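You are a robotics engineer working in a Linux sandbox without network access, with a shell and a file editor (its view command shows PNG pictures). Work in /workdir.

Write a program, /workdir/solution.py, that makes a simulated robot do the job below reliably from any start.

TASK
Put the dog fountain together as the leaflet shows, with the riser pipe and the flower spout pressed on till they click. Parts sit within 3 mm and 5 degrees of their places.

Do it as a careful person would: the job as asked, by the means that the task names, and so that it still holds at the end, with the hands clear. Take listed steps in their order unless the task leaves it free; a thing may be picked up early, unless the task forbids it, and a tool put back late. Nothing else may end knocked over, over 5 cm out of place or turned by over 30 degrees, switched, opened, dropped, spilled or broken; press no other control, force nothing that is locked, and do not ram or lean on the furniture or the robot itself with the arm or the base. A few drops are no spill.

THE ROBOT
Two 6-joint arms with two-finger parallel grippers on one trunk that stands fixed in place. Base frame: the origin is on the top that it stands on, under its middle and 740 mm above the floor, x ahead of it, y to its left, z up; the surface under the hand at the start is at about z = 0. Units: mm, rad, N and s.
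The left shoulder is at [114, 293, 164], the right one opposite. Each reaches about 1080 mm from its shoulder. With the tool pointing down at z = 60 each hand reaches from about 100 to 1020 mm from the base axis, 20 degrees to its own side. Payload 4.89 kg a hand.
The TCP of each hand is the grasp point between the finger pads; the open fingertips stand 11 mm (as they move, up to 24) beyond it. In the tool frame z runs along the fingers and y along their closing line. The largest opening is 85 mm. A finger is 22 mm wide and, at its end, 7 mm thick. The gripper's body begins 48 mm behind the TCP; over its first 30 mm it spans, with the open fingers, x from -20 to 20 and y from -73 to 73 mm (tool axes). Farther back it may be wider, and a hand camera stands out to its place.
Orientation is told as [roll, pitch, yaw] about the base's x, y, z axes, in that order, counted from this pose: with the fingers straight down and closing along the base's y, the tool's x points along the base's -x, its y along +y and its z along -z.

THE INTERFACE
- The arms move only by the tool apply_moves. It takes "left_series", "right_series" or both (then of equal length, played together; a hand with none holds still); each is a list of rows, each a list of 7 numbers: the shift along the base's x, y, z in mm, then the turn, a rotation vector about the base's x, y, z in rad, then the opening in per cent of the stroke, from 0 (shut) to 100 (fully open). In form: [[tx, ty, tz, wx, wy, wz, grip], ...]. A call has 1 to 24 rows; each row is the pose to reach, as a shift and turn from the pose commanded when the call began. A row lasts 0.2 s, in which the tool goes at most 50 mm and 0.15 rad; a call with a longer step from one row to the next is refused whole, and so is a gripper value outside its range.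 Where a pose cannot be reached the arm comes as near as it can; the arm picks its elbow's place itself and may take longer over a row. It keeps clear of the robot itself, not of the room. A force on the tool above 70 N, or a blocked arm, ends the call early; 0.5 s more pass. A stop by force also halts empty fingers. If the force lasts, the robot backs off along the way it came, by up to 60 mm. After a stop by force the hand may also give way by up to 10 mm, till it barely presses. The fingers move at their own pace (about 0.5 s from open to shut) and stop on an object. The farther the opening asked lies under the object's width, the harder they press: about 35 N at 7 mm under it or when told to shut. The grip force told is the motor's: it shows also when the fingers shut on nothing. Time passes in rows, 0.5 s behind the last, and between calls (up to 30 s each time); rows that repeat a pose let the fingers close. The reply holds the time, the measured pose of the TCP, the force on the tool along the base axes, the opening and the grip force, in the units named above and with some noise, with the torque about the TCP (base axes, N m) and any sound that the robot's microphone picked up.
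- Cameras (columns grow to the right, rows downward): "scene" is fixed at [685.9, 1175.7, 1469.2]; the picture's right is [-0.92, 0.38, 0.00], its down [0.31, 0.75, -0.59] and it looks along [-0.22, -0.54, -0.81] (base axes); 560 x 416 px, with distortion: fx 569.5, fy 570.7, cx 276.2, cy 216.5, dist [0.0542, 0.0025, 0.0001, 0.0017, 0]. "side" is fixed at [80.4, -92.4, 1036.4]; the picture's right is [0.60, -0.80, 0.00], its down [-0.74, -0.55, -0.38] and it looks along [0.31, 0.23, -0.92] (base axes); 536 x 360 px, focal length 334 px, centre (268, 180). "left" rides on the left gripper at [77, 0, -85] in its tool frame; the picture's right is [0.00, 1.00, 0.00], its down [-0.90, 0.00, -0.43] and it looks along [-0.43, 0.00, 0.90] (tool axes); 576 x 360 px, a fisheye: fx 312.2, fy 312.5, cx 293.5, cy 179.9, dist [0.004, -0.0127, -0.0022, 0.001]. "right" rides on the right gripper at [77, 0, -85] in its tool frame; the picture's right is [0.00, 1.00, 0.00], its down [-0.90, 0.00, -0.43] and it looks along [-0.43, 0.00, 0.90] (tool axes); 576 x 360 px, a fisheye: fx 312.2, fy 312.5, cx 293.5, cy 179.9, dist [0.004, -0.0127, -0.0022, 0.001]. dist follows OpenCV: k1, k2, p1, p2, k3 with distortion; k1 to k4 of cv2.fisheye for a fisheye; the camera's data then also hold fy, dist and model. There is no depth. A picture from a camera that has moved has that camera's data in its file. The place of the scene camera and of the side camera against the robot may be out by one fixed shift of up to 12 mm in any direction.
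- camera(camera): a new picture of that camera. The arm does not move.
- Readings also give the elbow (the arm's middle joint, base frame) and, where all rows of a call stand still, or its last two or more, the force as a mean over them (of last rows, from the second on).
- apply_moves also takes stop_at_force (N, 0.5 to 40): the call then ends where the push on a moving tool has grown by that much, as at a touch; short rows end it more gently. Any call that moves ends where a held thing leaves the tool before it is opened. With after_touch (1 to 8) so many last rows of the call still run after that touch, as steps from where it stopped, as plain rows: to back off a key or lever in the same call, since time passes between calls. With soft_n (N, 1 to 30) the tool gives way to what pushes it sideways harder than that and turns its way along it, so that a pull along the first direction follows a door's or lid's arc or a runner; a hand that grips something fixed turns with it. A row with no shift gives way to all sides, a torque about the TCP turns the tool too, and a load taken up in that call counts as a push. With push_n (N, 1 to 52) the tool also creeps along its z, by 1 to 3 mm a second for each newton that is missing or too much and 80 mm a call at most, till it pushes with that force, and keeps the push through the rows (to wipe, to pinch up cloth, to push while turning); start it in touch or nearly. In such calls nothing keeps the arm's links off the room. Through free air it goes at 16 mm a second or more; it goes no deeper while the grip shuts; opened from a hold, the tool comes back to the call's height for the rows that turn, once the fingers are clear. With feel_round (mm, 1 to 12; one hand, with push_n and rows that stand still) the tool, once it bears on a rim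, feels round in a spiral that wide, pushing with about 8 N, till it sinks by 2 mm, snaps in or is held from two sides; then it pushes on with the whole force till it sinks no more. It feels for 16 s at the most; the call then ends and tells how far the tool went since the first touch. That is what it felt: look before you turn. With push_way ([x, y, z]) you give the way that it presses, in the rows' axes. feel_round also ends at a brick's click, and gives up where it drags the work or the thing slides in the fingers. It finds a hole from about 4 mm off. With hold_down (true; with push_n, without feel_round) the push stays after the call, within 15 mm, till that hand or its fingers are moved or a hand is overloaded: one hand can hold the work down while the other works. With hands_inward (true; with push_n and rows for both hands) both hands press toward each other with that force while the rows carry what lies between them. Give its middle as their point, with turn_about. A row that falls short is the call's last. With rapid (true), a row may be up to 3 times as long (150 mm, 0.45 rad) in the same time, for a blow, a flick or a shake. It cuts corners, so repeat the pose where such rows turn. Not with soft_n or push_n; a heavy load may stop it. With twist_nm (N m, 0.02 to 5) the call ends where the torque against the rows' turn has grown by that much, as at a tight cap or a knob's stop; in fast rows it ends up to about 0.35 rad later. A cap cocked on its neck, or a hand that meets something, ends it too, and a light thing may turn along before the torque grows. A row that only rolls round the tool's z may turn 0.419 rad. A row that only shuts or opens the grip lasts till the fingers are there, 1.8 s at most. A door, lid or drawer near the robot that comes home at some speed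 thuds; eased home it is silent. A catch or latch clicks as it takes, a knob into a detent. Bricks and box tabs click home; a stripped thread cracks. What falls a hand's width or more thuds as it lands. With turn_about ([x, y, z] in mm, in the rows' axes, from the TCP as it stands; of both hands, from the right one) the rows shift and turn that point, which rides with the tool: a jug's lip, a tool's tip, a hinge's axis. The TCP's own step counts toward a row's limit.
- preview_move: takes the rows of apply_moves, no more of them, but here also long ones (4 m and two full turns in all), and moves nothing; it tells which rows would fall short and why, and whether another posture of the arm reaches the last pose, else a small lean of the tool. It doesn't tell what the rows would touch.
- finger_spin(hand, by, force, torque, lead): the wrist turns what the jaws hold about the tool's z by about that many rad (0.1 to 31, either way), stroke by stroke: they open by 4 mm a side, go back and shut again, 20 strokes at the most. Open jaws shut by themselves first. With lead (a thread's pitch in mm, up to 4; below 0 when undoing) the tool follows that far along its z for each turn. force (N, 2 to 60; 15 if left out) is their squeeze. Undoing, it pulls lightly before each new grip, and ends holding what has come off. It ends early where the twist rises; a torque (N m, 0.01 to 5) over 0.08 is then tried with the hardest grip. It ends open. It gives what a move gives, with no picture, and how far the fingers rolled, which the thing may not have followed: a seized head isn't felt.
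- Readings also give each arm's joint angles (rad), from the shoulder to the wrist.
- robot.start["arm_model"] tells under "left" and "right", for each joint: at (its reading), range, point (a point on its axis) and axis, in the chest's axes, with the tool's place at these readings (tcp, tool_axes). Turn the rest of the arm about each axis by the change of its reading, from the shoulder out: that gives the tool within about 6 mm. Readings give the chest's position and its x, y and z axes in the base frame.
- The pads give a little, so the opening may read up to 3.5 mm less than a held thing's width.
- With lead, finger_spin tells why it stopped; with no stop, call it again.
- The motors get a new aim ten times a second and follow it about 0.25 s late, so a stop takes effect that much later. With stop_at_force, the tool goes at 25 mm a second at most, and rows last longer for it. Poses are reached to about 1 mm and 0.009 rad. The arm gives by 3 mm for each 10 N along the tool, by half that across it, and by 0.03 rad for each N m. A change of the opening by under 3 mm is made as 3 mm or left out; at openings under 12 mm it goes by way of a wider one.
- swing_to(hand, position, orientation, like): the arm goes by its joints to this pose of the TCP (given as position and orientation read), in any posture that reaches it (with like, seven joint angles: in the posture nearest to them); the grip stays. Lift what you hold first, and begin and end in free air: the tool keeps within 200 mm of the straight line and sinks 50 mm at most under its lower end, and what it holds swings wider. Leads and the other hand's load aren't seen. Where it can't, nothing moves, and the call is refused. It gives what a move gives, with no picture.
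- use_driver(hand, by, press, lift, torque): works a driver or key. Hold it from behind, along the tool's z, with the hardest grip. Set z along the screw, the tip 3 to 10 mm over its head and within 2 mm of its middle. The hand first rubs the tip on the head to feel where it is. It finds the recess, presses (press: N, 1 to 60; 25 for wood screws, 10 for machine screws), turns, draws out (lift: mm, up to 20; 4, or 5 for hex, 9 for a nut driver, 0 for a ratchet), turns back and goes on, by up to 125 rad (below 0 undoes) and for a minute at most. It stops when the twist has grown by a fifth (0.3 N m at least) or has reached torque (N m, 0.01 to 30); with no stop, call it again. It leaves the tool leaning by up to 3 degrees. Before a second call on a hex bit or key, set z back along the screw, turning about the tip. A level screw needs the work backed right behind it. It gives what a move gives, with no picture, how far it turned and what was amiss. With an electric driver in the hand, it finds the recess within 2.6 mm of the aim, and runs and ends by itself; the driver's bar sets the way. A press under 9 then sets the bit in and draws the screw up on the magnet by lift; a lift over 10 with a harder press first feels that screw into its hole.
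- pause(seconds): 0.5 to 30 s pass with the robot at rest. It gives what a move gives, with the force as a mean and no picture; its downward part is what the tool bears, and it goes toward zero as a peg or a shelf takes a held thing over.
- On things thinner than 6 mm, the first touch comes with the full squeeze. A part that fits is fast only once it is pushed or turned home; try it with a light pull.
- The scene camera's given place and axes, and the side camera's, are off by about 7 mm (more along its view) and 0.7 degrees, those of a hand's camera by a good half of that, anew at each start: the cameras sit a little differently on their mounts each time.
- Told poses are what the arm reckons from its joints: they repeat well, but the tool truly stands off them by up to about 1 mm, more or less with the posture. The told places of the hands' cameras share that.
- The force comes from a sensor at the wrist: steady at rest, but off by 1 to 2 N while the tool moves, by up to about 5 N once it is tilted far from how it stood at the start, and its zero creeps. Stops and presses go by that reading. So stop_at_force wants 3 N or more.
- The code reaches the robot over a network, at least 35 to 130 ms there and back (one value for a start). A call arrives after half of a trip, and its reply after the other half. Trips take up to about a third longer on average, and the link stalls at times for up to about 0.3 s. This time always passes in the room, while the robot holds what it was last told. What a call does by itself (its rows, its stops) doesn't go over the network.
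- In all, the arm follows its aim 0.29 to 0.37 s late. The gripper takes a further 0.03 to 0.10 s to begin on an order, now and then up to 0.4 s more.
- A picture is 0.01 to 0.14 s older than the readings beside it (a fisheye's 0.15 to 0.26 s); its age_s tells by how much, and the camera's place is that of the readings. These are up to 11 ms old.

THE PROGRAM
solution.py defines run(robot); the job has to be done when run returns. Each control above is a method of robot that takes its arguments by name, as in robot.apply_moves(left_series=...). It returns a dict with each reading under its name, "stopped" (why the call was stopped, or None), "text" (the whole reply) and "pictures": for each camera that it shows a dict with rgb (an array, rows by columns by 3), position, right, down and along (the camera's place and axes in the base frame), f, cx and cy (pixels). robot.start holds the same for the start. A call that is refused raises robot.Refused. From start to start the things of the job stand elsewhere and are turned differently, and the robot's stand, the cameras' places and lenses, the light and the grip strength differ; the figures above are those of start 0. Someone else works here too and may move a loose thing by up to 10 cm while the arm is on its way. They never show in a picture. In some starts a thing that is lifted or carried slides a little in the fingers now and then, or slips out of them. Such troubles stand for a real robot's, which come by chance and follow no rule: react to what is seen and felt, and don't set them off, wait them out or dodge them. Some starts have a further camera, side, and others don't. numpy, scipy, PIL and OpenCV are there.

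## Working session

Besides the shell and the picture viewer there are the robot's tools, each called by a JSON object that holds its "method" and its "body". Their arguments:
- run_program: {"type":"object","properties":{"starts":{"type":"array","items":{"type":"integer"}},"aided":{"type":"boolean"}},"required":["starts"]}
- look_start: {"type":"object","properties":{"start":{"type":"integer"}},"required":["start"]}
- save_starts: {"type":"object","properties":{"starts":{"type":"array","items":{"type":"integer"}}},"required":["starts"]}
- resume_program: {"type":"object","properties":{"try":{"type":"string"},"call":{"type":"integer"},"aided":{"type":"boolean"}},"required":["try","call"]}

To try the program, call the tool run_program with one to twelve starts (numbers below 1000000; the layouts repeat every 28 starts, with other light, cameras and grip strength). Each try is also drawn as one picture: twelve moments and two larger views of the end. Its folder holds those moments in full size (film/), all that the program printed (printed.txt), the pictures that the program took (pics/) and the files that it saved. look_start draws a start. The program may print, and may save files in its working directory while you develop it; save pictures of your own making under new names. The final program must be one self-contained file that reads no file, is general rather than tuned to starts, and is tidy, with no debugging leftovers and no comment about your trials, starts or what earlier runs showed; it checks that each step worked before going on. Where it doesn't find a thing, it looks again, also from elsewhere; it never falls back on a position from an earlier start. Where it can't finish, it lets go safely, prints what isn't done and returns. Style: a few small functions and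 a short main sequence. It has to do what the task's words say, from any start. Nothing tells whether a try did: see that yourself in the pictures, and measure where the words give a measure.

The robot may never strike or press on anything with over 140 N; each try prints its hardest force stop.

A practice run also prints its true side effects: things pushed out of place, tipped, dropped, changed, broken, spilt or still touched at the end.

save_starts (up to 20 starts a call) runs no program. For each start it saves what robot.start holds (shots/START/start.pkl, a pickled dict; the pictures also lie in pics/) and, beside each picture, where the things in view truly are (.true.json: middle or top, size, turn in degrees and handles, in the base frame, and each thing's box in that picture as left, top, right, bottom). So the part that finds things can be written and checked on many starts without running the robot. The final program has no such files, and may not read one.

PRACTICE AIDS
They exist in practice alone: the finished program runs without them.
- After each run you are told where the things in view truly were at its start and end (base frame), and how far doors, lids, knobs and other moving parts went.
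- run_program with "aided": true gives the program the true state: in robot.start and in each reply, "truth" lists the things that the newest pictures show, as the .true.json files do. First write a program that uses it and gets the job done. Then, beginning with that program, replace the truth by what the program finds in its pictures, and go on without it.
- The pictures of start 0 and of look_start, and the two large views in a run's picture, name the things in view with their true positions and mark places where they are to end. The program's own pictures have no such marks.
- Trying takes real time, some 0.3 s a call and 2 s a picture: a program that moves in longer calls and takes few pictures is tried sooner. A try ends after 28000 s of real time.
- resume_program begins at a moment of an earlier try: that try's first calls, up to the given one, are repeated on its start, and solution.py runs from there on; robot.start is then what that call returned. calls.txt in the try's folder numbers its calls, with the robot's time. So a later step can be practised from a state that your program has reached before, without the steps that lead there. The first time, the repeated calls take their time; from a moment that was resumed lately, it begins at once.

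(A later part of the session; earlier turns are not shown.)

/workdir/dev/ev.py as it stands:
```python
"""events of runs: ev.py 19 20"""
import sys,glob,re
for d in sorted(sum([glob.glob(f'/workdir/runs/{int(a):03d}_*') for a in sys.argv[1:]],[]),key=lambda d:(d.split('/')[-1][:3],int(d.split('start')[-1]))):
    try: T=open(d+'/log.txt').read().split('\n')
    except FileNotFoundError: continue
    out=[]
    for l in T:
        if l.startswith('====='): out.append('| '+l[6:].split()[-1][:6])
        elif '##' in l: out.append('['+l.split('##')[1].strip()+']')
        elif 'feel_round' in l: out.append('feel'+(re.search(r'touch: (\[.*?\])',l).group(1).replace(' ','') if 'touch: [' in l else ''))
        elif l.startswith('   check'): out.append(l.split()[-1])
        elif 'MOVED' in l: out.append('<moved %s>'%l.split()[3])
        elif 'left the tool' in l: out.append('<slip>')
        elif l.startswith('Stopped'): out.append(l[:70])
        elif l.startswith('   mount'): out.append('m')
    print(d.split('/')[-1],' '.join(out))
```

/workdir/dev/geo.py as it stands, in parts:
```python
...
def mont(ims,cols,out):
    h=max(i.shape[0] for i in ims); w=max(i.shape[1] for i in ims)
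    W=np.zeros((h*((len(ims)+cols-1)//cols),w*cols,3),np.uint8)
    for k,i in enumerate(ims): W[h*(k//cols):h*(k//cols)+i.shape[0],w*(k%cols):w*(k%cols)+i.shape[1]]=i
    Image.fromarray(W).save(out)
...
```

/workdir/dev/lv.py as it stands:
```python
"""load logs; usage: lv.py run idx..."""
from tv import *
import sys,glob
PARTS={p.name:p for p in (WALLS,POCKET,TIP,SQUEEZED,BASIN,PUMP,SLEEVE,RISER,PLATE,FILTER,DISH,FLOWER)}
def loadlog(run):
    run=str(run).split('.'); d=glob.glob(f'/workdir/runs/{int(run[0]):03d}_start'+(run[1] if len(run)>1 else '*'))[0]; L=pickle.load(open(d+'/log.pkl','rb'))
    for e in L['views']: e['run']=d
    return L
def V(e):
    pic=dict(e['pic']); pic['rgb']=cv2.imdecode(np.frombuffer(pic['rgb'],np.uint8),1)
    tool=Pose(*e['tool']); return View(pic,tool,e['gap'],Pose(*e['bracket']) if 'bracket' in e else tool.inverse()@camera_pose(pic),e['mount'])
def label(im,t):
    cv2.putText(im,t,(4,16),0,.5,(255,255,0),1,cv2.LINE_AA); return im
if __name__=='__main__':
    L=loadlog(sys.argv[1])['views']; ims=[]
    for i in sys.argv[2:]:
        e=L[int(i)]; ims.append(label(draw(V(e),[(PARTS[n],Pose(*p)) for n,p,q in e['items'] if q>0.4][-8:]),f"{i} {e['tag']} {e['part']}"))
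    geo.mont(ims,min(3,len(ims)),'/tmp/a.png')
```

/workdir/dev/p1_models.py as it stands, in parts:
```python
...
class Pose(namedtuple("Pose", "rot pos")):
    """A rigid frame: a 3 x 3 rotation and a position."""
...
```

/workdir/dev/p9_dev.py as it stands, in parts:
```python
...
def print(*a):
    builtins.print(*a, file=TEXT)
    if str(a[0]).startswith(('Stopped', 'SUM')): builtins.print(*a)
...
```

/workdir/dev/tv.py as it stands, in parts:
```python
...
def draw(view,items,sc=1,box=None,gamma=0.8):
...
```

{"method": "run_program", "body": {"starts": [18,21,24,25,26,27,28,29,30,31,32,33], "aided": true}}

```text
start 18: the program ran to its end; ended at 389 s after 239 calls; force stops 0; side effects: none; picture: runs/024_start18/film.png
truly, at the start (base frame, mm): fountain basin middle [257.0, 132.0, 39.0], turned -89.0 degrees; cordless pump middle [186.0, 559.0, 21.0], turned -75.0 degrees; foam sleeve middle [455.0, 527.0, 11.0], turned -119.0 degrees; filter plate middle [291.0, 372.0, 11.0], turned -78.0 degrees; carbon filter middle [422.0, 206.0, 9.0], turned -36.0 degrees; carbon filter middle [369.0, -44.0, 9.0], turned -3.0 degrees; drinking dish middle [205.0, -93.0, 11.0], turned -96.0 degrees; riser pipe middle [134.0, -233.0, 33.0], turned 179.0 degrees; flower spout middle [316.0, -281.0, 17.0], turned -175.0 degrees; leaflet middle [639.0, 39.0, 133.0], turned -98.0 degrees; clay flowerpot middle [665.0, 730.0, 44.0], turned 180.0 degrees
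truly, at the end (base frame, mm): fountain basin middle [257.0, 132.0, 39.0], turned -89.0 degrees; foam sleeve middle [257.0, 132.0, 26.0], turned -113.0 degrees; filter plate middle [258.0, 131.0, 56.0], turned -90.0 degrees; carbon filter middle [259.0, 79.0, 57.0], turned 90.0 degrees; carbon filter middle [258.0, 183.0, 57.0], turned -89.0 degrees; drinking dish middle [258.0, 132.0, 81.0], turned -68.0 degrees; riser pipe middle [258.0, 132.0, 72.0], turned 141.0 degrees; flower spout middle [258.0, 132.0, 112.0], turned -150.0 degrees; clay flowerpot middle [675.0, -410.0, 44.0], turned 180.0 degrees

start 21: the program ran to its end; ended at 374 s after 233 calls; force stops 0; side effects: none; picture: runs/024_start21/film.png
truly, at the start (base frame, mm): fountain basin middle [279.0, 138.0, 39.0], turned -88.0 degrees; cordless pump middle [264.0, 584.0, 21.0], turned -75.0 degrees; foam sleeve middle [427.0, 502.0, 11.0], turned -89.0 degrees; filter plate middle [273.0, 387.0, 11.0], turned -83.0 degrees; carbon filter middle [436.0, 291.0, 9.0], turned 29.0 degrees; carbon filter middle [433.0, 154.0, 9.0], turned 2.0 degrees; drinking dish middle [298.0, -90.0, 11.0], turned -92.0 degrees; riser pipe middle [353.0, -244.0, 33.0], turned -151.0 degrees; flower spout middle [456.0, -202.0, 17.0], turned 150.0 degrees; leaflet middle [627.0, 280.0, 133.0], turned -77.0 degrees; clay flowerpot middle [665.0, 730.0, 44.0], turned 180.0 degrees; clay flowerpot middle [675.0, -410.0, 44.0], turned 180.0 degrees
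truly, at the end (base frame, mm): fountain basin middle [279.0, 138.0, 39.0], turned -88.0 degrees; cordless pump middle [279.0, 138.0, 30.0], turned -110.0 degrees; foam sleeve middle [279.0, 138.0, 26.0], turned -87.0 degrees; filter plate middle [279.0, 139.0, 56.0], turned -89.0 degrees; carbon filter middle [278.0, 191.0, 57.0], turned -89.0 degrees; carbon filter middle [279.0, 86.0, 57.0], turned 91.0 degrees; drinking dish middle [279.0, 138.0, 81.0], turned -64.0 degrees; riser pipe middle [279.0, 138.0, 72.0], turned -127.0 degrees; flower spout middle [279.0, 138.0, 112.0], turned -149.0 degrees; leaflet middle [627.0, 280.0, 133.0], turned -77.0 degrees; clay flowerpot middle [675.0, -410.0, 44.0], turned 180.0 degrees

start 24: the program ran to its end; ended at 383 s after 253 calls; force stops 0; side effects: none; picture: runs/024_start24/film.png
truly, at the start (base frame, mm): fountain basin middle [252.0, 91.0, 39.0], turned -89.0 degrees; cordless pump middle [249.0, 535.0, 21.0], turned -105.0 degrees; foam sleeve middle [473.0, 418.0, 11.0], turned -121.0 degrees; filter plate middle [294.0, 335.0, 11.0], turned -95.0 degrees; carbon filter middle [432.0, 102.0, 9.0], turned 4.0 degrees; carbon filter middle [390.0, -119.0, 9.0], turned 26.0 degrees; drinking dish middle [190.0, -137.0, 11.0], turned -95.0 degrees; riser pipe middle [155.0, -301.0, 33.0], turned 166.0 degrees; flower spout middle [459.0, -289.0, 17.0], turned 179.0 degrees; leaflet middle [637.0, 39.0, 133.0], turned -99.0 degrees; clay flowerpot middle [665.0, 680.0, 44.0], turned 180.0 degrees; clay flowerpot middle [675.0, -460.0, 44.0], turned 180.0 degrees
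truly, at the end (base frame, mm): fountain basin middle [252.0, 91.0, 39.0], turned -89.0 degrees; foam sleeve middle [252.0, 91.0, 26.0], turned -123.0 degrees; filter plate middle [252.0, 91.0, 56.0], turned -90.0 degrees; carbon filter middle [252.0, 143.0, 57.0], turned -91.0 degrees; carbon filter middle [252.0, 40.0, 57.0], turned 89.0 degrees; drinking dish middle [252.0, 92.0, 81.0], turned -69.0 degrees; riser pipe middle [252.0, 91.0, 72.0], turned 141.0 degrees; flower spout middle [252.0, 91.0, 112.0], turned -152.0 degrees; clay flowerpot middle [675.0, -460.0, 44.0], turned 180.0 degrees; clay flowerpot middle [665.0, 680.0, 44.0], turned 180.0 degrees

start 25: the program ran to its end; ended at 388 s after 237 calls; force stops 0; side effects: none; picture: runs/024_start25/film.png
truly, at the start (base frame, mm): fountain basin middle [253.0, 150.0, 39.0], turned -92.0 degrees; cordless pump middle [279.0, 534.0, 21.0], turned -88.0 degrees; foam sleeve middle [477.0, 508.0, 11.0], turned -61.0 degrees; filter plate middle [272.0, 377.0, 11.0], turned -78.0 degrees; carbon filter middle [435.0, 181.0, 9.0], turned -36.0 degrees; carbon filter middle [433.0, 5.0, 9.0], turned -19.0 degrees; drinking dish middle [246.0, -81.0, 11.0], turned -97.0 degrees; riser pipe middle [217.0, -225.0, 33.0], turned -149.0 degrees; flower spout middle [411.0, -259.0, 17.0], turned 161.0 degrees; leaflet middle [614.0, 93.0, 133.0], turned -85.0 degrees; clay flowerpot middle [675.0, -410.0, 44.0], turned 180.0 degrees
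truly, at the end (base frame, mm): fountain basin middle [253.0, 150.0, 39.0], turned -92.0 degrees; cordless pump middle [253.0, 151.0, 30.0], turned -123.0 degrees; foam sleeve middle [253.0, 150.0, 26.0], turned -66.0 degrees; filter plate middle [253.0, 151.0, 56.0], turned -90.0 degrees; carbon filter middle [253.0, 99.0, 57.0], turned 90.0 degrees; carbon filter middle [252.0, 203.0, 57.0], turned -90.0 degrees; drinking dish middle [253.0, 151.0, 81.0], turned -69.0 degrees; riser pipe middle [253.0, 151.0, 72.0], turned -172.0 degrees; flower spout middle [253.0, 151.0, 112.0], turned -150.0 degrees; clay flowerpot middle [675.0, -410.0, 44.0], turned 180.0 degrees

start 26: the program ran to its end; ended at 476 s after 284 calls; force stops 0; side effects: none; picture: runs/024_start26/film.png
truly, at the start (base frame, mm): fountain basin middle [261.0, 95.0, 39.0], turned -93.0 degrees; cordless pump middle [244.0, 504.0, 21.0], turned -84.0 degrees; foam sleeve middle [404.0, 516.0, 11.0], turned -95.0 degrees; filter plate middle [260.0, 339.0, 11.0], turned -77.0 degrees; carbon filter middle [410.0, 277.0, 9.0], turned -12.0 degrees; carbon filter middle [431.0, -75.0, 9.0], turned 13.0 degrees; drinking dish middle [286.0, -128.0, 11.0], turned -88.0 degrees; riser pipe middle [151.0, -293.0, 33.0], turned -149.0 degrees; flower spout middle [487.0, -191.0, 17.0], turned 145.0 degrees; leaflet middle [597.0, 203.0, 133.0], turned -87.0 degrees
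truly, at the end (base frame, mm): fountain basin middle [262.0, 95.0, 39.0], turned -93.0 degrees; cordless pump middle [262.0, 96.0, 30.0], turned -57.0 degrees; foam sleeve middle [262.0, 96.0, 26.0], turned -88.0 degrees; filter plate middle [262.0, 96.0, 56.0], turned -90.0 degrees; carbon filter middle [263.0, 148.0, 57.0], turned -90.0 degrees; carbon filter middle [262.0, 44.0, 57.0], turned 90.0 degrees; drinking dish middle [262.0, 96.0, 81.0], turned -60.0 degrees; riser pipe middle [262.0, 96.0, 72.0], turned -174.0 degrees; flower spout middle [262.0, 96.0, 112.0], turned 150.0 degrees; clay flowerpot middle [675.0, -460.0, 44.0], turned -180.0 degrees; leaflet middle [597.0, 203.0, 133.0], turned -87.0 degrees; clay flowerpot middle [665.0, 680.0, 44.0], turned -180.0 degrees

start 27: the program ran to its end; ended at 400 s after 250 calls; force stops 0; side effects: none; picture: runs/024_start27/film.png
truly, at the start (base frame, mm): fountain basin middle [260.0, 135.0, 39.0], turned -95.0 degrees; cordless pump middle [280.0, 570.0, 21.0], turned -74.0 degrees; foam sleeve middle [425.0, 525.0, 11.0], turned -98.0 degrees; filter plate middle [264.0, 391.0, 11.0], turned -78.0 degrees; carbon filter middle [423.0, 216.0, 9.0], turned -19.0 degrees; carbon filter middle [438.0, 77.0, 9.0], turned -4.0 degrees; drinking dish middle [299.0, -92.0, 11.0], turned -87.0 degrees; riser pipe middle [346.0, -233.0, 33.0], turned -163.0 degrees; flower spout middle [461.0, -246.0, 17.0], turned -172.0 degrees; leaflet middle [623.0, 222.0, 133.0], turned -103.0 degrees
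truly, at the end (base frame, mm): fountain basin middle [260.0, 135.0, 39.0], turned -95.0 degrees; cordless pump middle [260.0, 134.0, 30.0], turned -109.0 degrees; foam sleeve middle [260.0, 134.0, 26.0], turned -100.0 degrees; filter plate middle [260.0, 134.0, 56.0], turned -90.0 degrees; carbon filter middle [259.0, 82.0, 57.0], turned 90.0 degrees; carbon filter middle [259.0, 186.0, 57.0], turned -90.0 degrees; drinking dish middle [259.0, 135.0, 81.0], turned -57.0 degrees; riser pipe middle [260.0, 134.0, 72.0], turned -131.0 degrees; flower spout middle [260.0, 134.0, 112.0], turned -150.0 degrees; clay flowerpot middle [675.0, -410.0, 44.0], turned -180.0 degrees; leaflet middle [623.0, 222.0, 133.0], turned -103.0 degrees

start 28: the program ran to its end; ended at 412 s after 268 calls; force stops 0; side effects: none; picture: runs/024_start28/film.png
truly, at the start (base frame, mm): fountain basin middle [298.0, 142.0, 39.0], turned -91.0 degrees; cordless pump middle [284.0, 578.0, 21.0], turned -66.0 degrees; foam sleeve middle [403.0, 575.0, 11.0], turned -102.0 degrees; filter plate middle [295.0, 385.0, 11.0], turned -70.0 degrees; carbon filter middle [481.0, 182.0, 9.0], turned 8.0 degrees; carbon filter middle [452.0, -31.0, 9.0], turned 23.0 degrees; drinking dish middle [298.0, -91.0, 11.0], turned -90.0 degrees; riser pipe middle [375.0, -235.0, 33.0], turned 145.0 degrees; flower spout middle [477.0, -250.0, 17.0], turned -145.0 degrees; leaflet middle [639.0, 125.0, 133.0], turned -93.0 degrees
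truly, at the end (base frame, mm): fountain basin middle [298.0, 142.0, 39.0], turned -91.0 degrees; cordless pump middle [299.0, 143.0, 30.0], turned -101.0 degrees; foam sleeve middle [298.0, 143.0, 26.0], turned -106.0 degrees; filter plate middle [298.0, 143.0, 56.0], turned -90.0 degrees; carbon filter middle [297.0, 195.0, 57.0], turned -90.0 degrees; carbon filter middle [297.0, 91.0, 57.0], turned 90.0 degrees; drinking dish middle [298.0, 143.0, 81.0], turned -61.0 degrees; riser pipe middle [299.0, 143.0, 72.0], turned 175.0 degrees; flower spout middle [299.0, 143.0, 112.0], turned -90.0 degrees; clay flowerpot middle [675.0, -410.0, 44.0], turned -180.0 degrees

start 29: the program ran to its end; ended at 392 s after 238 calls; force stops 0; side effects: none; picture: runs/024_start29/film.png
truly, at the start (base frame, mm): fountain basin middle [254.0, 143.0, 39.0], turned -99.0 degrees; cordless pump middle [267.0, 536.0, 21.0], turned -119.0 degrees; foam sleeve middle [427.0, 553.0, 11.0], turned -55.0 degrees; filter plate middle [274.0, 384.0, 11.0], turned -78.0 degrees; carbon filter middle [452.0, 315.0, 9.0], turned -1.0 degrees; carbon filter middle [430.0, -42.0, 9.0], turned -14.0 degrees; drinking dish middle [266.0, -98.0, 11.0], turned -90.0 degrees; riser pipe middle [327.0, -280.0, 33.0], turned 151.0 degrees; flower spout middle [399.0, -278.0, 17.0], turned 152.0 degrees; leaflet middle [626.0, 215.0, 133.0], turned -95.0 degrees
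truly, at the end (base frame, mm): fountain basin middle [254.0, 143.0, 39.0], turned -99.0 degrees; cordless pump middle [254.0, 144.0, 30.0], turned -153.0 degrees; foam sleeve middle [254.0, 143.0, 26.0], turned -50.0 degrees; filter plate middle [255.0, 143.0, 56.0], turned -89.0 degrees; carbon filter middle [253.0, 196.0, 57.0], turned -89.0 degrees; carbon filter middle [255.0, 91.0, 57.0], turned 91.0 degrees; drinking dish middle [254.0, 144.0, 81.0], turned -61.0 degrees; riser pipe middle [254.0, 144.0, 72.0], turned -178.0 degrees; flower spout middle [254.0, 144.0, 112.0], turned -149.0 degrees; clay flowerpot middle [675.0, -410.0, 44.0], turned 180.0 degrees; leaflet middle [626.0, 215.0, 133.0], turned -95.0 degrees

start 30: the program ran to its end; ended at 341 s after 227 calls; force stops 0; side effects: none; picture: runs/024_start30/film.png
truly, at the start (base frame, mm): fountain basin middle [276.0, 143.0, 39.0], turned -84.0 degrees; cordless pump middle [195.0, 557.0, 21.0], turned -75.0 degrees; foam sleeve middle [442.0, 517.0, 11.0], turned -78.0 degrees; filter plate middle [273.0, 382.0, 11.0], turned -94.0 degrees; carbon filter middle [449.0, 258.0, 9.0], turned -7.0 degrees; carbon filter middle [491.0, 148.0, 9.0], turned 2.0 degrees; drinking dish middle [259.0, -87.0, 11.0], turned -86.0 degrees; riser pipe middle [236.0, -270.0, 33.0], turned -147.0 degrees; flower spout middle [443.0, -220.0, 17.0], turned 161.0 degrees; leaflet middle [639.0, 145.0, 133.0], turned -89.0 degrees; clay flowerpot middle [665.0, 730.0, 44.0], turned 180.0 degrees
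truly, at the end (base frame, mm): fountain basin middle [276.0, 143.0, 39.0], turned -84.0 degrees; cordless pump middle [275.0, 142.0, 30.0], turned -127.0 degrees; foam sleeve middle [276.0, 142.0, 26.0], turned -74.0 degrees; filter plate middle [276.0, 142.0, 56.0], turned -90.0 degrees; carbon filter middle [276.0, 194.0, 57.0], turned -91.0 degrees; carbon filter middle [276.0, 89.0, 57.0], turned 90.0 degrees; drinking dish middle [275.0, 142.0, 81.0], turned -57.0 degrees; riser pipe middle [275.0, 142.0, 72.0], turned -153.0 degrees; flower spout middle [275.0, 142.0, 112.0], turned -150.0 degrees; clay flowerpot middle [675.0, -410.0, 44.0], turned 180.0 degrees; leaflet middle [639.0, 145.0, 133.0], turned -89.0 degrees

start 31: the program ran to its end; ended at 375 s after 237 calls; force stops 0; side effects: none; picture: runs/024_start31/film.png
truly, at the start (base frame, mm): fountain basin middle [254.0, 129.0, 39.0], turned -89.0 degrees; cordless pump middle [228.0, 553.0, 21.0], turned -86.0 degrees; foam sleeve middle [450.0, 507.0, 11.0], turned -83.0 degrees; filter plate middle [269.0, 386.0, 11.0], turned -74.0 degrees; carbon filter middle [432.0, 278.0, 9.0], turned -4.0 degrees; carbon filter middle [413.0, 86.0, 9.0], turned -21.0 degrees; drinking dish middle [274.0, -94.0, 11.0], turned -95.0 degrees; riser pipe middle [207.0, -247.0, 33.0], turned 146.0 degrees; flower spout middle [384.0, -262.0, 17.0], turned 178.0 degrees; leaflet middle [628.0, 244.0, 133.0], turned -99.0 degrees; clay flowerpot middle [665.0, 730.0, 44.0], turned 180.0 degrees; clay flowerpot middle [675.0, -410.0, 44.0], turned 180.0 degrees
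truly, at the end (base frame, mm): fountain basin middle [254.0, 129.0, 39.0], turned -89.0 degrees; cordless pump middle [254.0, 128.0, 30.0], turned -119.0 degrees; foam sleeve middle [254.0, 128.0, 26.0], turned -80.0 degrees; filter plate middle [254.0, 128.0, 56.0], turned -90.0 degrees; carbon filter middle [254.0, 180.0, 57.0], turned -89.0 degrees; carbon filter middle [255.0, 75.0, 57.0], turned 91.0 degrees; drinking dish middle [254.0, 128.0, 81.0], turned -67.0 degrees; riser pipe middle [254.0, 128.0, 72.0], turned 123.0 degrees; flower spout middle [254.0, 128.0, 112.0], turned -150.0 degrees; leaflet middle [628.0, 244.0, 133.0], turned -99.0 degrees; clay flowerpot middle [675.0, -410.0, 44.0], turned 180.0 degrees

start 32: the program ran to its end; ended at 345 s after 226 calls; force stops 0; side effects: none; picture: runs/024_start32/film.png
truly, at the start (base frame, mm): fountain basin middle [284.0, 143.0, 39.0], turned -95.0 degrees; cordless pump middle [154.0, 560.0, 21.0], turned -112.0 degrees; foam sleeve middle [362.0, 561.0, 11.0], turned -80.0 degrees; filter plate middle [295.0, 385.0, 11.0], turned -70.0 degrees; carbon filter middle [452.0, 325.0, 9.0], turned 10.0 degrees; carbon filter middle [446.0, 83.0, 9.0], turned -18.0 degrees; drinking dish middle [273.0, -92.0, 11.0], turned -89.0 degrees; riser pipe middle [275.0, -251.0, 33.0], turned 149.0 degrees; flower spout middle [440.0, -269.0, 17.0], turned -169.0 degrees; leaflet middle [618.0, 110.0, 133.0], turned -83.0 degrees; clay flowerpot middle [675.0, -410.0, 44.0], turned 180.0 degrees
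truly, at the end (base frame, mm): fountain basin middle [284.0, 143.0, 39.0], turned -95.0 degrees; cordless pump middle [285.0, 142.0, 30.0], turned -164.0 degrees; foam sleeve middle [285.0, 142.0, 26.0], turned -73.0 degrees; filter plate middle [285.0, 142.0, 56.0], turned -90.0 degrees; carbon filter middle [285.0, 90.0, 57.0], turned 91.0 degrees; carbon filter middle [285.0, 195.0, 57.0], turned -90.0 degrees; drinking dish middle [285.0, 142.0, 81.0], turned -60.0 degrees; riser pipe middle [285.0, 142.0, 72.0], turned 142.0 degrees; flower spout middle [285.0, 142.0, 112.0], turned -150.0 degrees; clay flowerpot middle [675.0, -410.0, 44.0], turned 180.0 degrees

start 33: the program ran to its end; ended at 448 s after 292 calls; force stops 0; side effects: none; picture: runs/024_start33/film.png
truly, at the start (base frame, mm): fountain basin middle [296.0, 143.0, 39.0], turned -85.0 degrees; cordless pump middle [202.0, 559.0, 21.0], turned -81.0 degrees; foam sleeve middle [461.0, 447.0, 11.0], turned -106.0 degrees; filter plate middle [256.0, 380.0, 11.0], turned -70.0 degrees; carbon filter middle [431.0, 323.0, 9.0], turned -39.0 degrees; carbon filter middle [495.0, 24.0, 9.0], turned -6.0 degrees; drinking dish middle [288.0, -93.0, 11.0], turned -85.0 degrees; riser pipe middle [122.0, -110.0, 33.0], turned -169.0 degrees; flower spout middle [481.0, -240.0, 17.0], turned -172.0 degrees; leaflet middle [645.0, 131.0, 133.0], turned -87.0 degrees; clay flowerpot middle [665.0, 730.0, 44.0], turned 180.0 degrees
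truly, at the end (base frame, mm): fountain basin middle [288.0, 149.0, 39.0], turned -93.0 degrees; cordless pump middle [287.0, 150.0, 30.0], turned -89.0 degrees; foam sleeve middle [287.0, 149.0, 26.0], turned -114.0 degrees; filter plate middle [287.0, 150.0, 56.0], turned -98.0 degrees; carbon filter middle [295.0, 202.0, 57.0], turned -98.0 degrees; carbon filter middle [279.0, 99.0, 57.0], turned 82.0 degrees; drinking dish middle [287.0, 150.0, 81.0], turned -56.0 degrees; riser pipe middle [287.0, 150.0, 72.0], turned -144.0 degrees; flower spout middle [287.0, 150.0, 112.0], turned -150.0 degrees; clay flowerpot middle [675.0, -410.0, 44.0], turned 180.0 degrees
```

```bash
cd /workdir/dev; python ev.py 24; grep -n -B12 -A6 "MOVED fountain basin" ../runs/024_start33/log.txt | cut -c1-280
```

```text
024_start18 m m m | pump 0.7 | sleeve 1.0 | pipe 0.96 | plate 0.93 | filter feel[1.8,-0.3,-7.0] 0.76 | filter 0.83 | dish 0.87 | spout 1.0
024_start21 m m m | pump 0.72 | sleeve 1.0 | pipe 0.99 | plate 0.87 | filter feel[-1.3,0.7,-5.0] 0.82 | filter 0.82 | dish 0.88 | spout 1.0
024_start24 m m | pump 0.75 | sleeve 1.0 | pipe [pick_up failed] feel[-1.7,-0.3,0.0] 0.81 | plate 0.82 | filter 0.82 | filter 0.83 | dish 0.81 | spout 1.0
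024_start25 m m m | pump 0.71 | sleeve 1.0 | pipe 0.99 | plate 0.79 | filter feel[-0.9,0.0,-5.5] 0.79 | filter 0.8 | dish 0.88 | spout 1.0
024_start26 m m | pump 0.68 | sleeve [pick_up failed] [pick_up failed] 1.0 | pipe feel[-0.6,-1.4,0.1] feel[-0.2,-0.4,-0.5] [lower_in failed] [put_back] 0.77 | plate 0.81 | filter 0.81 | filter 0.8 | dish 0.84 | spout 0.98
024_start27 m m m | pump 0.69 | sleeve 1.0 | pipe 0.99 | plate 0.84 | filter 0.81 | filter 0.83 | dish [pick_up failed] [pick_up failed] feel[-1.6,0.9,-0.5] 0.8 | spout 1.0
024_start28 m m m m | pump 0.78 | sleeve [pick_up failed] [pick_up failed] 1.0 | pipe 0.99 | plate 0.81 | filter feel[-1.1,-0.5,-5.3] 0.78 | filter 0.82 | dish 0.86 | spout 1.0
024_start29 m m m | pump 0.71 | sleeve 1.0 | pipe 1.0 | plate 0.87 | filter 0.79 | filter feel[-1.9,1.4,-5.6] 0.81 | dish 0.85 | spout 1.0
024_start30 m m | pump 0.73 | sleeve 1.0 | pipe 0.92 | plate 0.83 | filter 0.78 | filter 0.83 | dish 0.89 | spout 1.0
024_start31 m m m | pump 0.71 | sleeve 1.0 | pipe 0.99 | plate 0.85 | filter 0.6 | filter 0.7 | dish 0.88 | spout 0.96
024_start32 m m | pump 0.63 | sleeve 1.0 | pipe 0.99 | plate 0.93 | filter 0.78 | filter feel[-0.3,0.3,-5.2] 0.82 | dish 0.84 | spout 1.0
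024_start33 m m m | pump <slip> [bring_over raised Dropped()] [pick_up failed] 0.72 | sleeve 1.0 | pipe 1.0 | plate 0.8 | filter 0.74 | filter [pick_up failed] [pick_up failed] [drag] [pick_up failed] <moved basin> <moved pump> <moved sleeve> <moved plate> <moved pipe> 0.79 | dish 0.83 | spout 1.0
193-      search 65 carbon filter [([344.8, 276.8], 2.497, 1.0), ([337.3, 266.9], 2.5, 0.67), ([353.4, 288.3], 2.493, 0.62)] 4.6s
194-   ## pick_up failed
195- [217] look 66 find_seat left t=333.2 at [295.8  194.7  136.    -1.57   0.  ] gap 84.8 [([345.0, 277.0, 9.0], -37.0, 0, [0.0, 17.0]), ([295.0, 91.0, 57.0], 90.0, 0, [48.0, 65.0])]
196-      search 66 basin [([296.1, 142.5], -0.0, 1.0), ([296.2, 142.5], -0.0, 1.0), ([296.2, 142.5], -0.0, 1.0)] 0.0s
197-      fit pocket [296.54 143.5   45.  ] yaw -1.575 tilt 0.000 q 1.00 in hand [-51.47   0.38  90.85] 0.003
198-      fit pocket's walls [295.93 143.5   45.  ] yaw -1.575 tilt 0.000 q 0.95 in hand [-51.47  -0.23  90.85] 0.003
199- [219] look 67 look_afresh left t=336.9 at [344.7  276.8   88.8   -0.64   0.  ] gap 85.3 [([345.0, 277.0, 9.0], -37.0, 0, [0.0, 17.0]), ([295.0, 91.0, 57.0], 90.0, 0, [48.0, 65.0])]
200-      search 67 carbon filter [([344.7, 276.7], 2.497, 1.0), ([334.5, 263.2], 2.499, 0.61), ([352.2, 286.7], 2.495, 0.59)] 0.6s
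201- [221] move t=343.6 {'stop_at_force': 4} at [345.3  276.3   41.2    1.22  -0.  ] gap 14.0 F [ 0.  -0.5  1.6] ['stopped in row 6 (left hand): touch']
202-   ## drag
203-   ## pick_up failed
204- [228] look 68 find_seat left t=354.6 at [295.6  195.   134.9   -1.57  -0.  ] gap 85.3 [([360.0, 317.0, 9.0], -37.0, 0, [0.0, 17.0]), ([279.0, 99.0, 57.0], 82.0, 0, [48.0, 65.0])]
205:   !! MOVED fountain basin [296.0, 143.0, 39.0] [288.0, 149.0, 39.0] 0
206-   !! MOVED cordless pump [296.0, 143.0, 30.0] [287.0, 149.0, 30.0] 0
207-   !! MOVED foam sleeve [296.0, 143.0, 26.0] [287.0, 149.0, 26.0] 0
208-   !! MOVED filter plate [295.0, 143.0, 56.0] [287.0, 150.0, 56.0] 0
209-   !! MOVED riser pipe [296.0, 143.0, 72.0] [287.0, 149.0, 72.0] 0
210-      search 68 basin [([287.8, 149.2], -0.0, 0.99)] 0.0s
211-      fit pocket [288.16 150.61  45.  ] yaw -1.713 tilt 0.000 q 1.00 in hand [-44.21  -7.88  89.95] -0.002
```

{"method": "look_start", "body": {"start": 29}}

```text
clock: 0.0
left_position: [199.4, 776.5, 358.6]
left_orientation: [-0.002, 0.0, -0.002]
left_ft_force: [0.0, 0.0, 0.0]
left_ft_torque: [0.0, 0.0, 0.0]
left_finger_gap: 85.1
left_grasp_force: 0.0
left_joint angles: [-1.557, -0.314, 0.0, 1.801, 1.485, 1.571, -1.557]
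left_elbow: [65.0, 289.1, 568.1]
right_position: [560.3, -19.5, 305.3]
right_orientation: [0.002, 0.0, -0.002]
right_ft_force: [0.0, 0.0, 0.0]
right_ft_torque: [0.0, 0.0, 0.0]
right_finger_gap: 85.1
right_grasp_force: 0.0
right_joint angles: [0.464, 0.323, 0.0, 1.299, 1.623, 1.569, 0.464]
right_elbow: [176.9, -353.2, 567.0]
chest position: [-0.0, -0.2, 163.9]
chest axes: [[1.0, -0.0004, 0.0], [0.0004, 1.0, 0.0], [0.0, 0.0, 1.0]]
pictures: runs/025_start29/pics/000_scene.png, runs/025_start29/pics/000_right.png, runs/025_start29/pics/000_left.png, runs/025_start29/pics/000_side.png
```

View /workdir/runs/024_start33/film.png

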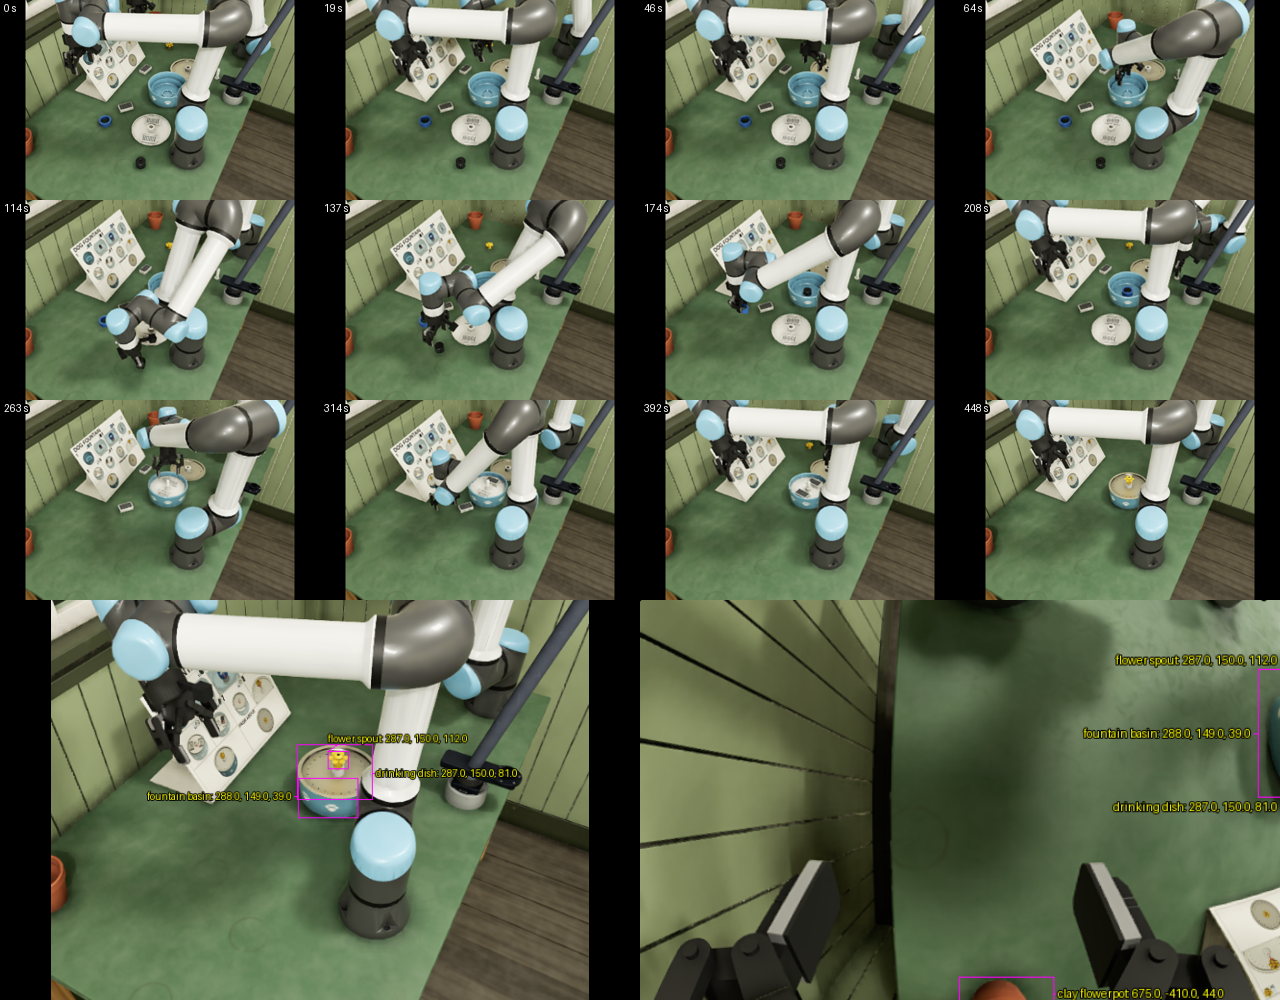

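```bash
cd /workdir/dev; sed -n '180,203p' ../runs/024_start33/log.txt | cut -c1-250; python - <<'E'
from lv import *
L=loadlog('24.33')
for m in L['moves']:
    if 218<=m['call']<=229: print(m['call'],m['frm'].round(2),m['stance'].round(2),m['gap'],m['force'],m['opt'])
E
for s in 24 26; do echo "#### $s"; sed -n '/===== riser/,/===== filter/p' ../runs/024_start$s/log.txt | cut -c1-260; done
```

```text
      fit pocket [296.37 143.45  45.  ] yaw -1.574 tilt 0.000 q 1.00 in hand [-51.15   0.41  91.7 ] 0.000
      fit pocket's walls [295.79 143.45  45.  ] yaw -1.574 tilt 0.000 q 0.95 in hand [-51.15  -0.17  91.7 ] 0.000
 [201] look 62 look_afresh left t=308.2 at [429.7  322.8   88.4   -0.67   0.  ] gap 84.8 [([431.0, 323.0, 9.0], -39.0, 0, [0.0, 17.0]), ([295.0, 91.0, 57.0], 90.0, 0, [48.0, 65.0])]
      search 62 carbon filter [([430.3, 323.1], 2.462, 1.0), ([436.4, 330.6], 2.465, 0.68), ([422.5, 313.4], 2.463, 0.67)] 0.5s
 [204] look 63 close_in left t=313.7 at [430.5  322.9   22.8   -0.68   0.  ] gap 79.9 [([345.0, 277.0, 9.0], -37.0, 0, [0.0, 17.0]), ([295.0, 91.0, 57.0], 90.0, 0, [48.0, 65.0])]
      fit carbon filter [430.64 323.35   0.  ] yaw 2.470 tilt 0.000 q 0.07 in hand [ 0.13  0.39 22.8 ] 0.002
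   ## pick_up failed
 [211] look 64 find_seat left t=321.4 at [296.1  194.4  135.7   -1.57   0.01] gap 84.8 [([345.0, 277.0, 9.0], -37.0, 0, [0.0, 17.0]), ([295.0, 91.0, 57.0], 90.0, 0, [48.0, 65.0])]
      search 64 basin [([296.0, 142.6], -0.0, 1.0), ([296.0, 142.6], -0.0, 1.0), ([295.9, 142.6], -0.0, 1.0)] 0.0s
      fit pocket [296.41 143.56  45.  ] yaw -1.574 tilt 0.000 q 1.00 in hand [-51.3   -0.24  90.44] 0.005
      fit pocket's walls [295.77 143.56  45.  ] yaw -1.574 tilt 0.000 q 0.95 in hand [-51.29  -0.87  90.44] 0.005
 [213] look 65 look_afresh left t=325.1 at [430.3  323.2   88.5   -0.68   0.01] gap 84.8 [([345.0, 277.0, 9.0], -37.0, 0, [0.0, 17.0]), ([295.0, 91.0, 57.0], 90.0, 0, [48.0, 65.0])]
      search 65 carbon filter [([419.6, 298.7], 1.905, 0.07)] 0.2s
      search 65 carbon filter [([344.8, 276.8], 2.497, 1.0), ([337.3, 266.9], 2.5, 0.67), ([353.4, 288.3], 2.493, 0.62)] 4.6s
   ## pick_up failed
 [217] look 66 find_seat left t=333.2 at [295.8  194.7  136.    -1.57   0.  ] gap 84.8 [([345.0, 277.0, 9.0], -37.0, 0, [0.0, 17.0]), ([295.0, 91.0, 57.0], 90.0, 0, [48.0, 65.0])]
      search 66 basin [([296.1, 142.5], -0.0, 1.0), ([296.2, 142.5], -0.0, 1.0), ([296.2, 142.5], -0.0, 1.0)] 0.0s
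      fit pocket [296.54 143.5   45.  ] yaw -1.575 tilt 0.000 q 1.00 in hand [-51.47   0.38  90.85] 0.003
      fit pocket's walls [295.93 143.5   45.  ] yaw -1.575 tilt 0.000 q 0.95 in hand [-51.47  -0.23  90.85] 0.003
 [219] look 67 look_afresh left t=336.9 at [344.7  276.8   88.8   -0.64   0.  ] gap 85.3 [([345.0, 277.0, 9.0], -37.0, 0, [0.0, 17.0]), ([295.0, 91.0, 57.0], 90.0, 0, [48.0, 65.0])]
      search 67 carbon filter [([344.7, 276.7], 2.497, 1.0), ([334.5, 263.2], 2.499, 0.61), ([352.2, 286.7], 2.495, 0.59)] 0.6s
 [221] move t=343.6 {'stop_at_force': 4} at [345.3  276.3   41.2    1.22  -0.  ] gap 14.0 F [ 0.  -0.5  1.6] ['stopped in row 6 (left hand): touch']
   ## drag
   ## pick_up failed
218 [295.93 194.65 136.02  -1.57   0.  ] [344.7  276.8   88.8   -0.64   0.  ] 85.3 [-0.4  0.2  4.5] {}
220 [344.75 276.82  88.22  -0.64   0.  ] [344.3  276.    52.9    1.22   0.  ] 14.0 [ 0.8 -0.5  1.3] {}
221 [344.62 276.56  53.14   1.22   0.  ] [345.3  276.3   41.2    1.22  -0.  ] 14.0 [ 0.  -0.5  1.6] {'stop_at_force': 4}
222 [344.71 276.71  41.19   1.22   0.  ] [360.4  317.2   41.2    1.22   0.  ] 14.0 [-0.3 -2.7  7.7] {'push_n': 6}
223 [360.4  317.2   41.2    1.22   0.  ] [360.5  317.5  104.8    1.22  -0.  ] 14.0 [-0.2  0.1  0.5] {}
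226 [360.42 317.27 105.85   1.22   0.  ] [325.8  252.1  163.8   -0.26   0.  ] 85.3 [-0.1  0.   0.5] {}
227 [326.19 252.14 164.7   -0.26   0.  ] [295.6  195.   134.9   -1.57  -0.  ] 85.3 [-0.3  0.2  1.3] {}
229 [296.01 194.64 135.75  -1.57   0.  ] [359.6  317.9   87.8   -0.64  -0.  ] 85.3 [0.1 0.2 1.2] {}
#### 24
===== riser pipe
 [96] look 29 find_seat right t=151.0 at [256.4   94.5  156.5    0.5    0.36] gap 85.2 [([155.0, -301.0, 33.0], 166.0, 0, [0.0, 66.0])]
      search 29 basin [([252.1, 91.4], -0.0, 0.98)] 0.0s
      search 29 foam sleeve [([252.0, 90.8], -0.0, 1.0)] 0.0s
 [98] look 30 look_afresh right t=154.7 at [ 158.5  -295.9   117.7     0.9     0.36] gap 85.2 [([155.0, -301.0, 33.0], 166.0, 0, [0.0, 66.0])]
      search 30 riser pipe [([155.2, -300.6], -0.0, 0.72)] 0.0s
      search 30 riser pipe [([155.2, -300.6], -0.0, 0.72)] 0.3s
   ## pick_up failed
 [100] look 31 last_seen left t=146.2 at [429.6  459.6  319.1    0.     0.45] gap 85.2 [([155.0, -301.0, 33.0], 166.0, 0, [0.0, 66.0])]
      search 31 riser pipe [([285.2, 413.3], -0.0, 0.39)] 0.4s
 [101] look 32 last_seen right t=158.6 at [ 430.2  -459.7   320.1    -0.      0.45] gap 85.2 [([155.0, -301.0, 33.0], 166.0, 0, [0.0, 66.0])]
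      search 32 riser pipe [([154.0, -300.0], -0.0, 0.93), ([150.0, -610.9], -0.0, 0.57), ([126.0, -722.4], -0.0, 0.46)] 0.4s
 [114] look 33 find_seat right t=164.4 at [257.1   94.4  156.7    0.5    0.36] gap 85.2 [([155.0, -301.0, 33.0], 166.0, 0, [0.0, 66.0])]
      search 33 basin [([251.8, 91.4], -0.0, 0.99)] 0.0s
      search 33 foam sleeve [([251.7, 90.8], -0.0, 1.0)] 0.0s
 [116] look 34 look_afresh right t=168.1 at [ 158.1  -294.6   117.7     0.9     0.36] gap 85.2 [([155.0, -301.0, 33.0], 166.0, 0, [0.0, 66.0])]
      search 34 riser pipe [([155.2, -300.4], -0.0, 0.73)] 0.1s
 [119] look 35 close_in right t=173.0 at [ 159.3  -295.5    52.2     0.9     0.36] gap 30.4 [([155.0, -301.0, 33.0], 166.0, 0, [0.0, 66.0])]
      fit riser pipe [ 154.85 -300.58    0.  ] yaw 0.900 tilt 0.000 q 0.80 in hand [-11.98   0.46  51.25] 0.358
 [123] look 36 bring_over right t=179.5 at [257.7   94.5  177.2    0.5    0.36] gap 14.8 [([253.0, 92.0, 160.0], 141.0, 1, [126.0, 193.0])]
      in hand [-0.1   0.19  4.89] 0.9
      search 36 basin [([251.7, 90.9], -0.0, 1.0)] 0.0s
 [125] look 37 bring_over right t=181.2 at [257.6   93.6  110.6    0.5    0.36] gap 14.8 [([253.0, 91.0, 93.0], 141.0, 1, [60.0, 126.0])]
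      in hand [-0.08  0.16  4.87] 0.9
 [127] move t=184.7 {'stop_at_force': 6.0} at [257.9   93.8   90.8    0.5    0.35] gap 14.8 F [ 1.2 -0.7  1.6] ['stopped in row 7 (right hand): touch']
   stopped over the seat by 4.44 [252.28  91.14  43.44]
 [128] look 38 is_down right t=184.7 at [257.9   93.8   90.8    0.5    0.35] gap 14.8 [([253.0, 91.0, 73.0], 141.0, 1, [40.0, 107.0])]
      in hand [-0.1   0.18  4.87] 0.9
 [129] move t=202.2 {'push_n': 9, 'feel_round': 3, 'push_way': [0, 0, -1]} at [256.3   93.6   90.6    0.52   0.35] gap 14.8 F [ 4.5 -1.2  7.6] ['the right tool went since the first touch: [-1.7, -0.3, 0.0]']
   stopped over the seat by 4.21 [250.83  91.36  43.21]
 [130] look 39 is_down right t=202.2 at [256.3   93.6   90.6    0.52   0.35] gap 14.8 [([252.0, 91.0, 73.0], 143.0, 1, [40.0, 106.0])]
      in hand [-0.1   0.18  4.75] 0.76
 [132] move t=204.9 {'stop_at_force': 6.0} at [257.4   93.8   90.7    0.5    0.36] gap 14.8 F [4.8 0.5 0. ] ['heard: snap', 'stopped in row 4 (right hand): touch']
   stopped over the seat by 4.24 [251.52  91.51  43.24]
 [136] look 40 is_seated right t=209.6 at [255.8   92.8  155.7    0.5    0.37] gap 85.2 [([252.0, 91.0, 72.0], 141.0, 0, [39.0, 105.0])]
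      fit riser pipe [251.21  90.9   40.23] yaw 1.571 tilt 0.000 q 0.81 in hand [-37.05  -0.21 109.48] 0.369
   check [-0.5   0.11  1.23] 0.81
===== filter plate
#### 26
===== riser pipe
 [109] look 32 find_seat right t=180.8 at [266.4   98.   156.4    0.5    0.36] gap 85.1 [([151.0, -293.0, 33.0], -149.0, 0, [0.0, 66.0])]
      search 32 basin [([260.8, 95.2], -0.0, 1.0)] 0.1s
      search 32 foam sleeve [([261.9, 94.6], -0.0, 1.0)] 0.2s
 [111] look 33 look_afresh right t=184.6 at [ 153.6  -289.2   117.8     0.9     0.36] gap 85.1 [([151.0, -293.0, 33.0], -149.0, 0, [0.0, 66.0])]
      search 33 riser pipe [([150.4, -293.5], -0.0, 0.82)] 0.4s
 [114] look 34 close_in right t=189.9 at [ 154.8  -288.7    52.5     0.9     0.36] gap 30.0 [([151.0, -293.0, 33.0], -149.0, 0, [0.0, 66.0])]
      fit riser pipe [ 150.46 -293.42    0.  ] yaw 0.900 tilt 0.000 q 0.88 in hand [-12.4    0.34  51.41] 0.358
 [118] look 35 bring_over right t=197.0 at [266.1   98.3  176.6    0.5    0.36] gap 14.8 [([262.0, 96.0, 160.0], -173.0, 1, [127.0, 194.0])]
      in hand [ 0.14 -0.25  7.13] 0.85
      search 35 basin [([260.7, 95.1], -0.0, 1.0), ([260.2, 94.8], -0.0, 0.97)] 0.2s
 [120] look 36 bring_over right t=199.1 at [268.1   97.6  108.6    0.5    0.36] gap 14.8 [([264.0, 96.0, 92.0], -173.0, 1, [59.0, 125.0])]
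      in hand [ 0.14 -0.25  7.09] 0.88
 [122] move t=202.7 {'stop_at_force': 6.0} at [267.4   97.9   90.     0.5    0.36] gap 14.8 F [-0.3 -0.2  1.2] ['stopped in row 6 (right hand): touch']
   stopped over the seat by 5.71 [261.51  95.    44.71]
 [123] look 37 is_down right t=202.7 at [267.4   97.9   90.     0.5    0.36] gap 14.8 [([263.0, 96.0, 73.0], -173.0, 1, [40.0, 107.0])]
      in hand [ 0.14 -0.25  7.15] 0.85
 [124] move t=220.5 {'push_n': 9, 'feel_round': 3, 'push_way': [0, 0, -1]} at [266.6   96.6   89.5    0.51   0.35] gap 14.8 F [1.3 3.  3.8] ['the right tool went since the first touch: [-0.6, -1.4, 0.1]']
   stopped over the seat by 5.22 [260.92  93.95  44.22]
 [125] look 38 is_down right t=220.5 at [266.6   96.6   89.5    0.51   0.35] gap 14.8 [([263.0, 94.0, 73.0], -173.0, 2, [40.0, 107.0])]
      in hand [ 0.17 -0.31  8.21] 0.82
 [127] move t=223.7 {'stop_at_force': 6.0} at [267.4   97.1   90.     0.49   0.36] gap 14.8 F [-0.3  0.2  0.9] ['stopped in row 4 (right hand): touch']
   stopped over the seat by 6.83 [261.43  94.37  45.83]
 [128] look 39 is_down right t=223.7 at [267.4   97.1   90.     0.49   0.36] gap 14.8 [([263.0, 95.0, 74.0], -174.0, 2, [40.0, 107.0])]
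      in hand [ 0.19 -0.35  9.32] 0.72
 [129] move t=241.5 {'push_n': 9, 'feel_round': 5, 'push_way': [0, 0, -1]} at [267.7   96.4   88.9    0.47   0.37] gap 14.8 F [-0.8  2.3  6. ] ['the right tool went since the first touch: [-0.2, -0.4, -0.5]']
   stopped over the seat by 6.87 [261.43  93.76  45.87]
 [130] look 40 is_down right t=241.5 at [267.7   96.4   88.9    0.47   0.37] gap 14.8 [([263.0, 95.0, 73.0], -175.0, 3, [40.0, 107.0])]
      in hand [ 0.4  -0.8  11.28] 0.57
   ## lower_in failed
 [133] move t=249.9 {'stop_at_force': 6.0} at [ 154.4  -288.6    47.4     0.9     0.36] gap 14.8 F [0.8 0.6 0.3] ['stopped in row 9 (right hand): touch']
   ## put_back
 [149] look 41 find_seat right t=260.0 at [266.4   98.3  156.1    0.5    0.36] gap 85.1 [([151.0, -292.0, 33.0], -151.0, 0, [0.0, 66.0])]
      search 41 basin [([261.0, 95.4], -0.0, 1.0)] 0.0s
      search 41 foam sleeve [([261.6, 94.3], -0.0, 1.0)] 0.0s
 [151] look 42 look_afresh right t=264.0 at [ 153.8  -288.7   117.6     0.9     0.36] gap 85.1 [([151.0, -292.0, 33.0], -151.0, 0, [0.0, 66.0])]
      search 42 riser pipe [([150.9, -292.3], -0.0, 0.85)] 0.0s
 [154] look 43 close_in right t=269.3 at [ 155.2  -287.2    52.1     0.9     0.36] gap 30.0 [([151.0, -292.0, 33.0], -151.0, 0, [0.0, 66.0])]
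      fit riser pipe [ 150.86 -292.12    0.  ] yaw 0.900 tilt 0.000 q 0.86 in hand [-12.02   0.06  51.12] 0.356
 [158] look 44 bring_over right t=276.4 at [266.7   98.5  176.7    0.5    0.36] gap 14.8 [([261.0, 96.0, 158.0], -174.0, 1, [124.0, 191.0])]
      in hand [-0.05  0.09  0.01] 1.0
      search 44 basin [([260.8, 95.2], -0.0, 1.0), ([260.8, 95.1], -0.0, 1.0)] 0.0s
 [160] look 45 bring_over right t=278.4 at [267.6   97.6  115.7    0.5    0.35] gap 14.8 [([262.0, 95.0, 96.0], -174.0, 0, [63.0, 130.0])]
      in hand [-0.03  0.06  0.02] 0.98
 [162] move t=282.3 {'stop_at_force': 6.0} at [267.4   97.7   92.6    0.5    0.35] gap 14.8 F [0.6 0.  0.9] ['stopped in row 8 (right hand): touch']
   stopped over the seat by 1.4 [261.51  94.88  40.4 ]
 [163] move t=283.8 {'stop_at_force': 15} at [267.5   98.    91.7    0.5    0.35] gap 14.8 F [ 0.4  0.2 -1.8] ['heard: snap', 'stopped in row 5 (right hand): touch']
 [167] look 46 is_seated right t=289.0 at [267.6   97.9  157.     0.5    0.35] gap 85.1 [([262.0, 96.0, 72.0], -174.0, 0, [39.0, 105.0])]
      fit riser pipe [261.55  95.52  40.14] yaw 1.571 tilt 0.000 q 0.77 in hand [-34.46  -0.28 111.85] 0.354
   check [-0.04  1.25  1.14] 0.77
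===== filter plate
```

```bash
cd /workdir/dev; python - <<'E'
from lv import *
L=loadlog('24.29')['views']
ims=[]
cal=[i for i,e in enumerate(L) if e['tag']=='calibrate']
print([(i,L[i]['side'],Pose(*L[i]['tool']).pos.round().tolist()) for i in cal])
for i in cal[-7:-1]:
    ims.append(label(draw(V(L[i]),[]),str(i)))
geo.mont(ims,3,'/tmp/a.png')
E
ls /workdir /workdir/*.png /tmp/*.png 2>/dev/null | head -50
```

```text
[(0, 'right', [430.0, -460.0, 320.0]), (1, 'right', [430.0, -170.0, 320.0]), (2, 'right', [255.0, 142.0, 175.0]), (3, 'right', [255.0, 173.0, 175.0]), (4, 'right', [305.0, 72.0, 190.0]), (5, 'right', [274.0, 142.0, 106.0]), (6, 'right', [255.0, 212.0, 175.0]), (7, 'right', [255.0, 112.0, 175.0]), (8, 'right', [300.0, -60.0, 320.0]), (9, 'right', [256.0, 142.0, 175.0]), (10, 'right', [255.0, 171.0, 175.0]), (11, 'right', [306.0, 72.0, 190.0]), (12, 'right', [275.0, 142.0, 105.0]), (13, 'right', [255.0, 211.0, 174.0]), (14, 'right', [255.0, 112.0, 175.0]), (15, 'left', [430.0, 460.0, 320.0]), (16, 'left', [430.0, 170.0, 320.0]), (17, 'left', [258.0, 142.0, 175.0]), (18, 'left', [258.0, 172.0, 175.0]), (19, 'left', [308.0, 73.0, 190.0]), (20, 'left', [278.0, 142.0, 105.0]), (21, 'left', [258.0, 212.0, 175.0]), (22, 'left', [259.0, 112.0, 175.0])]
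/tmp/a.png
/tmp/b.png

/workdir:
__pycache__
dev
pics
runs
shots
solution.py
start0
tt.py
tt2.py
```

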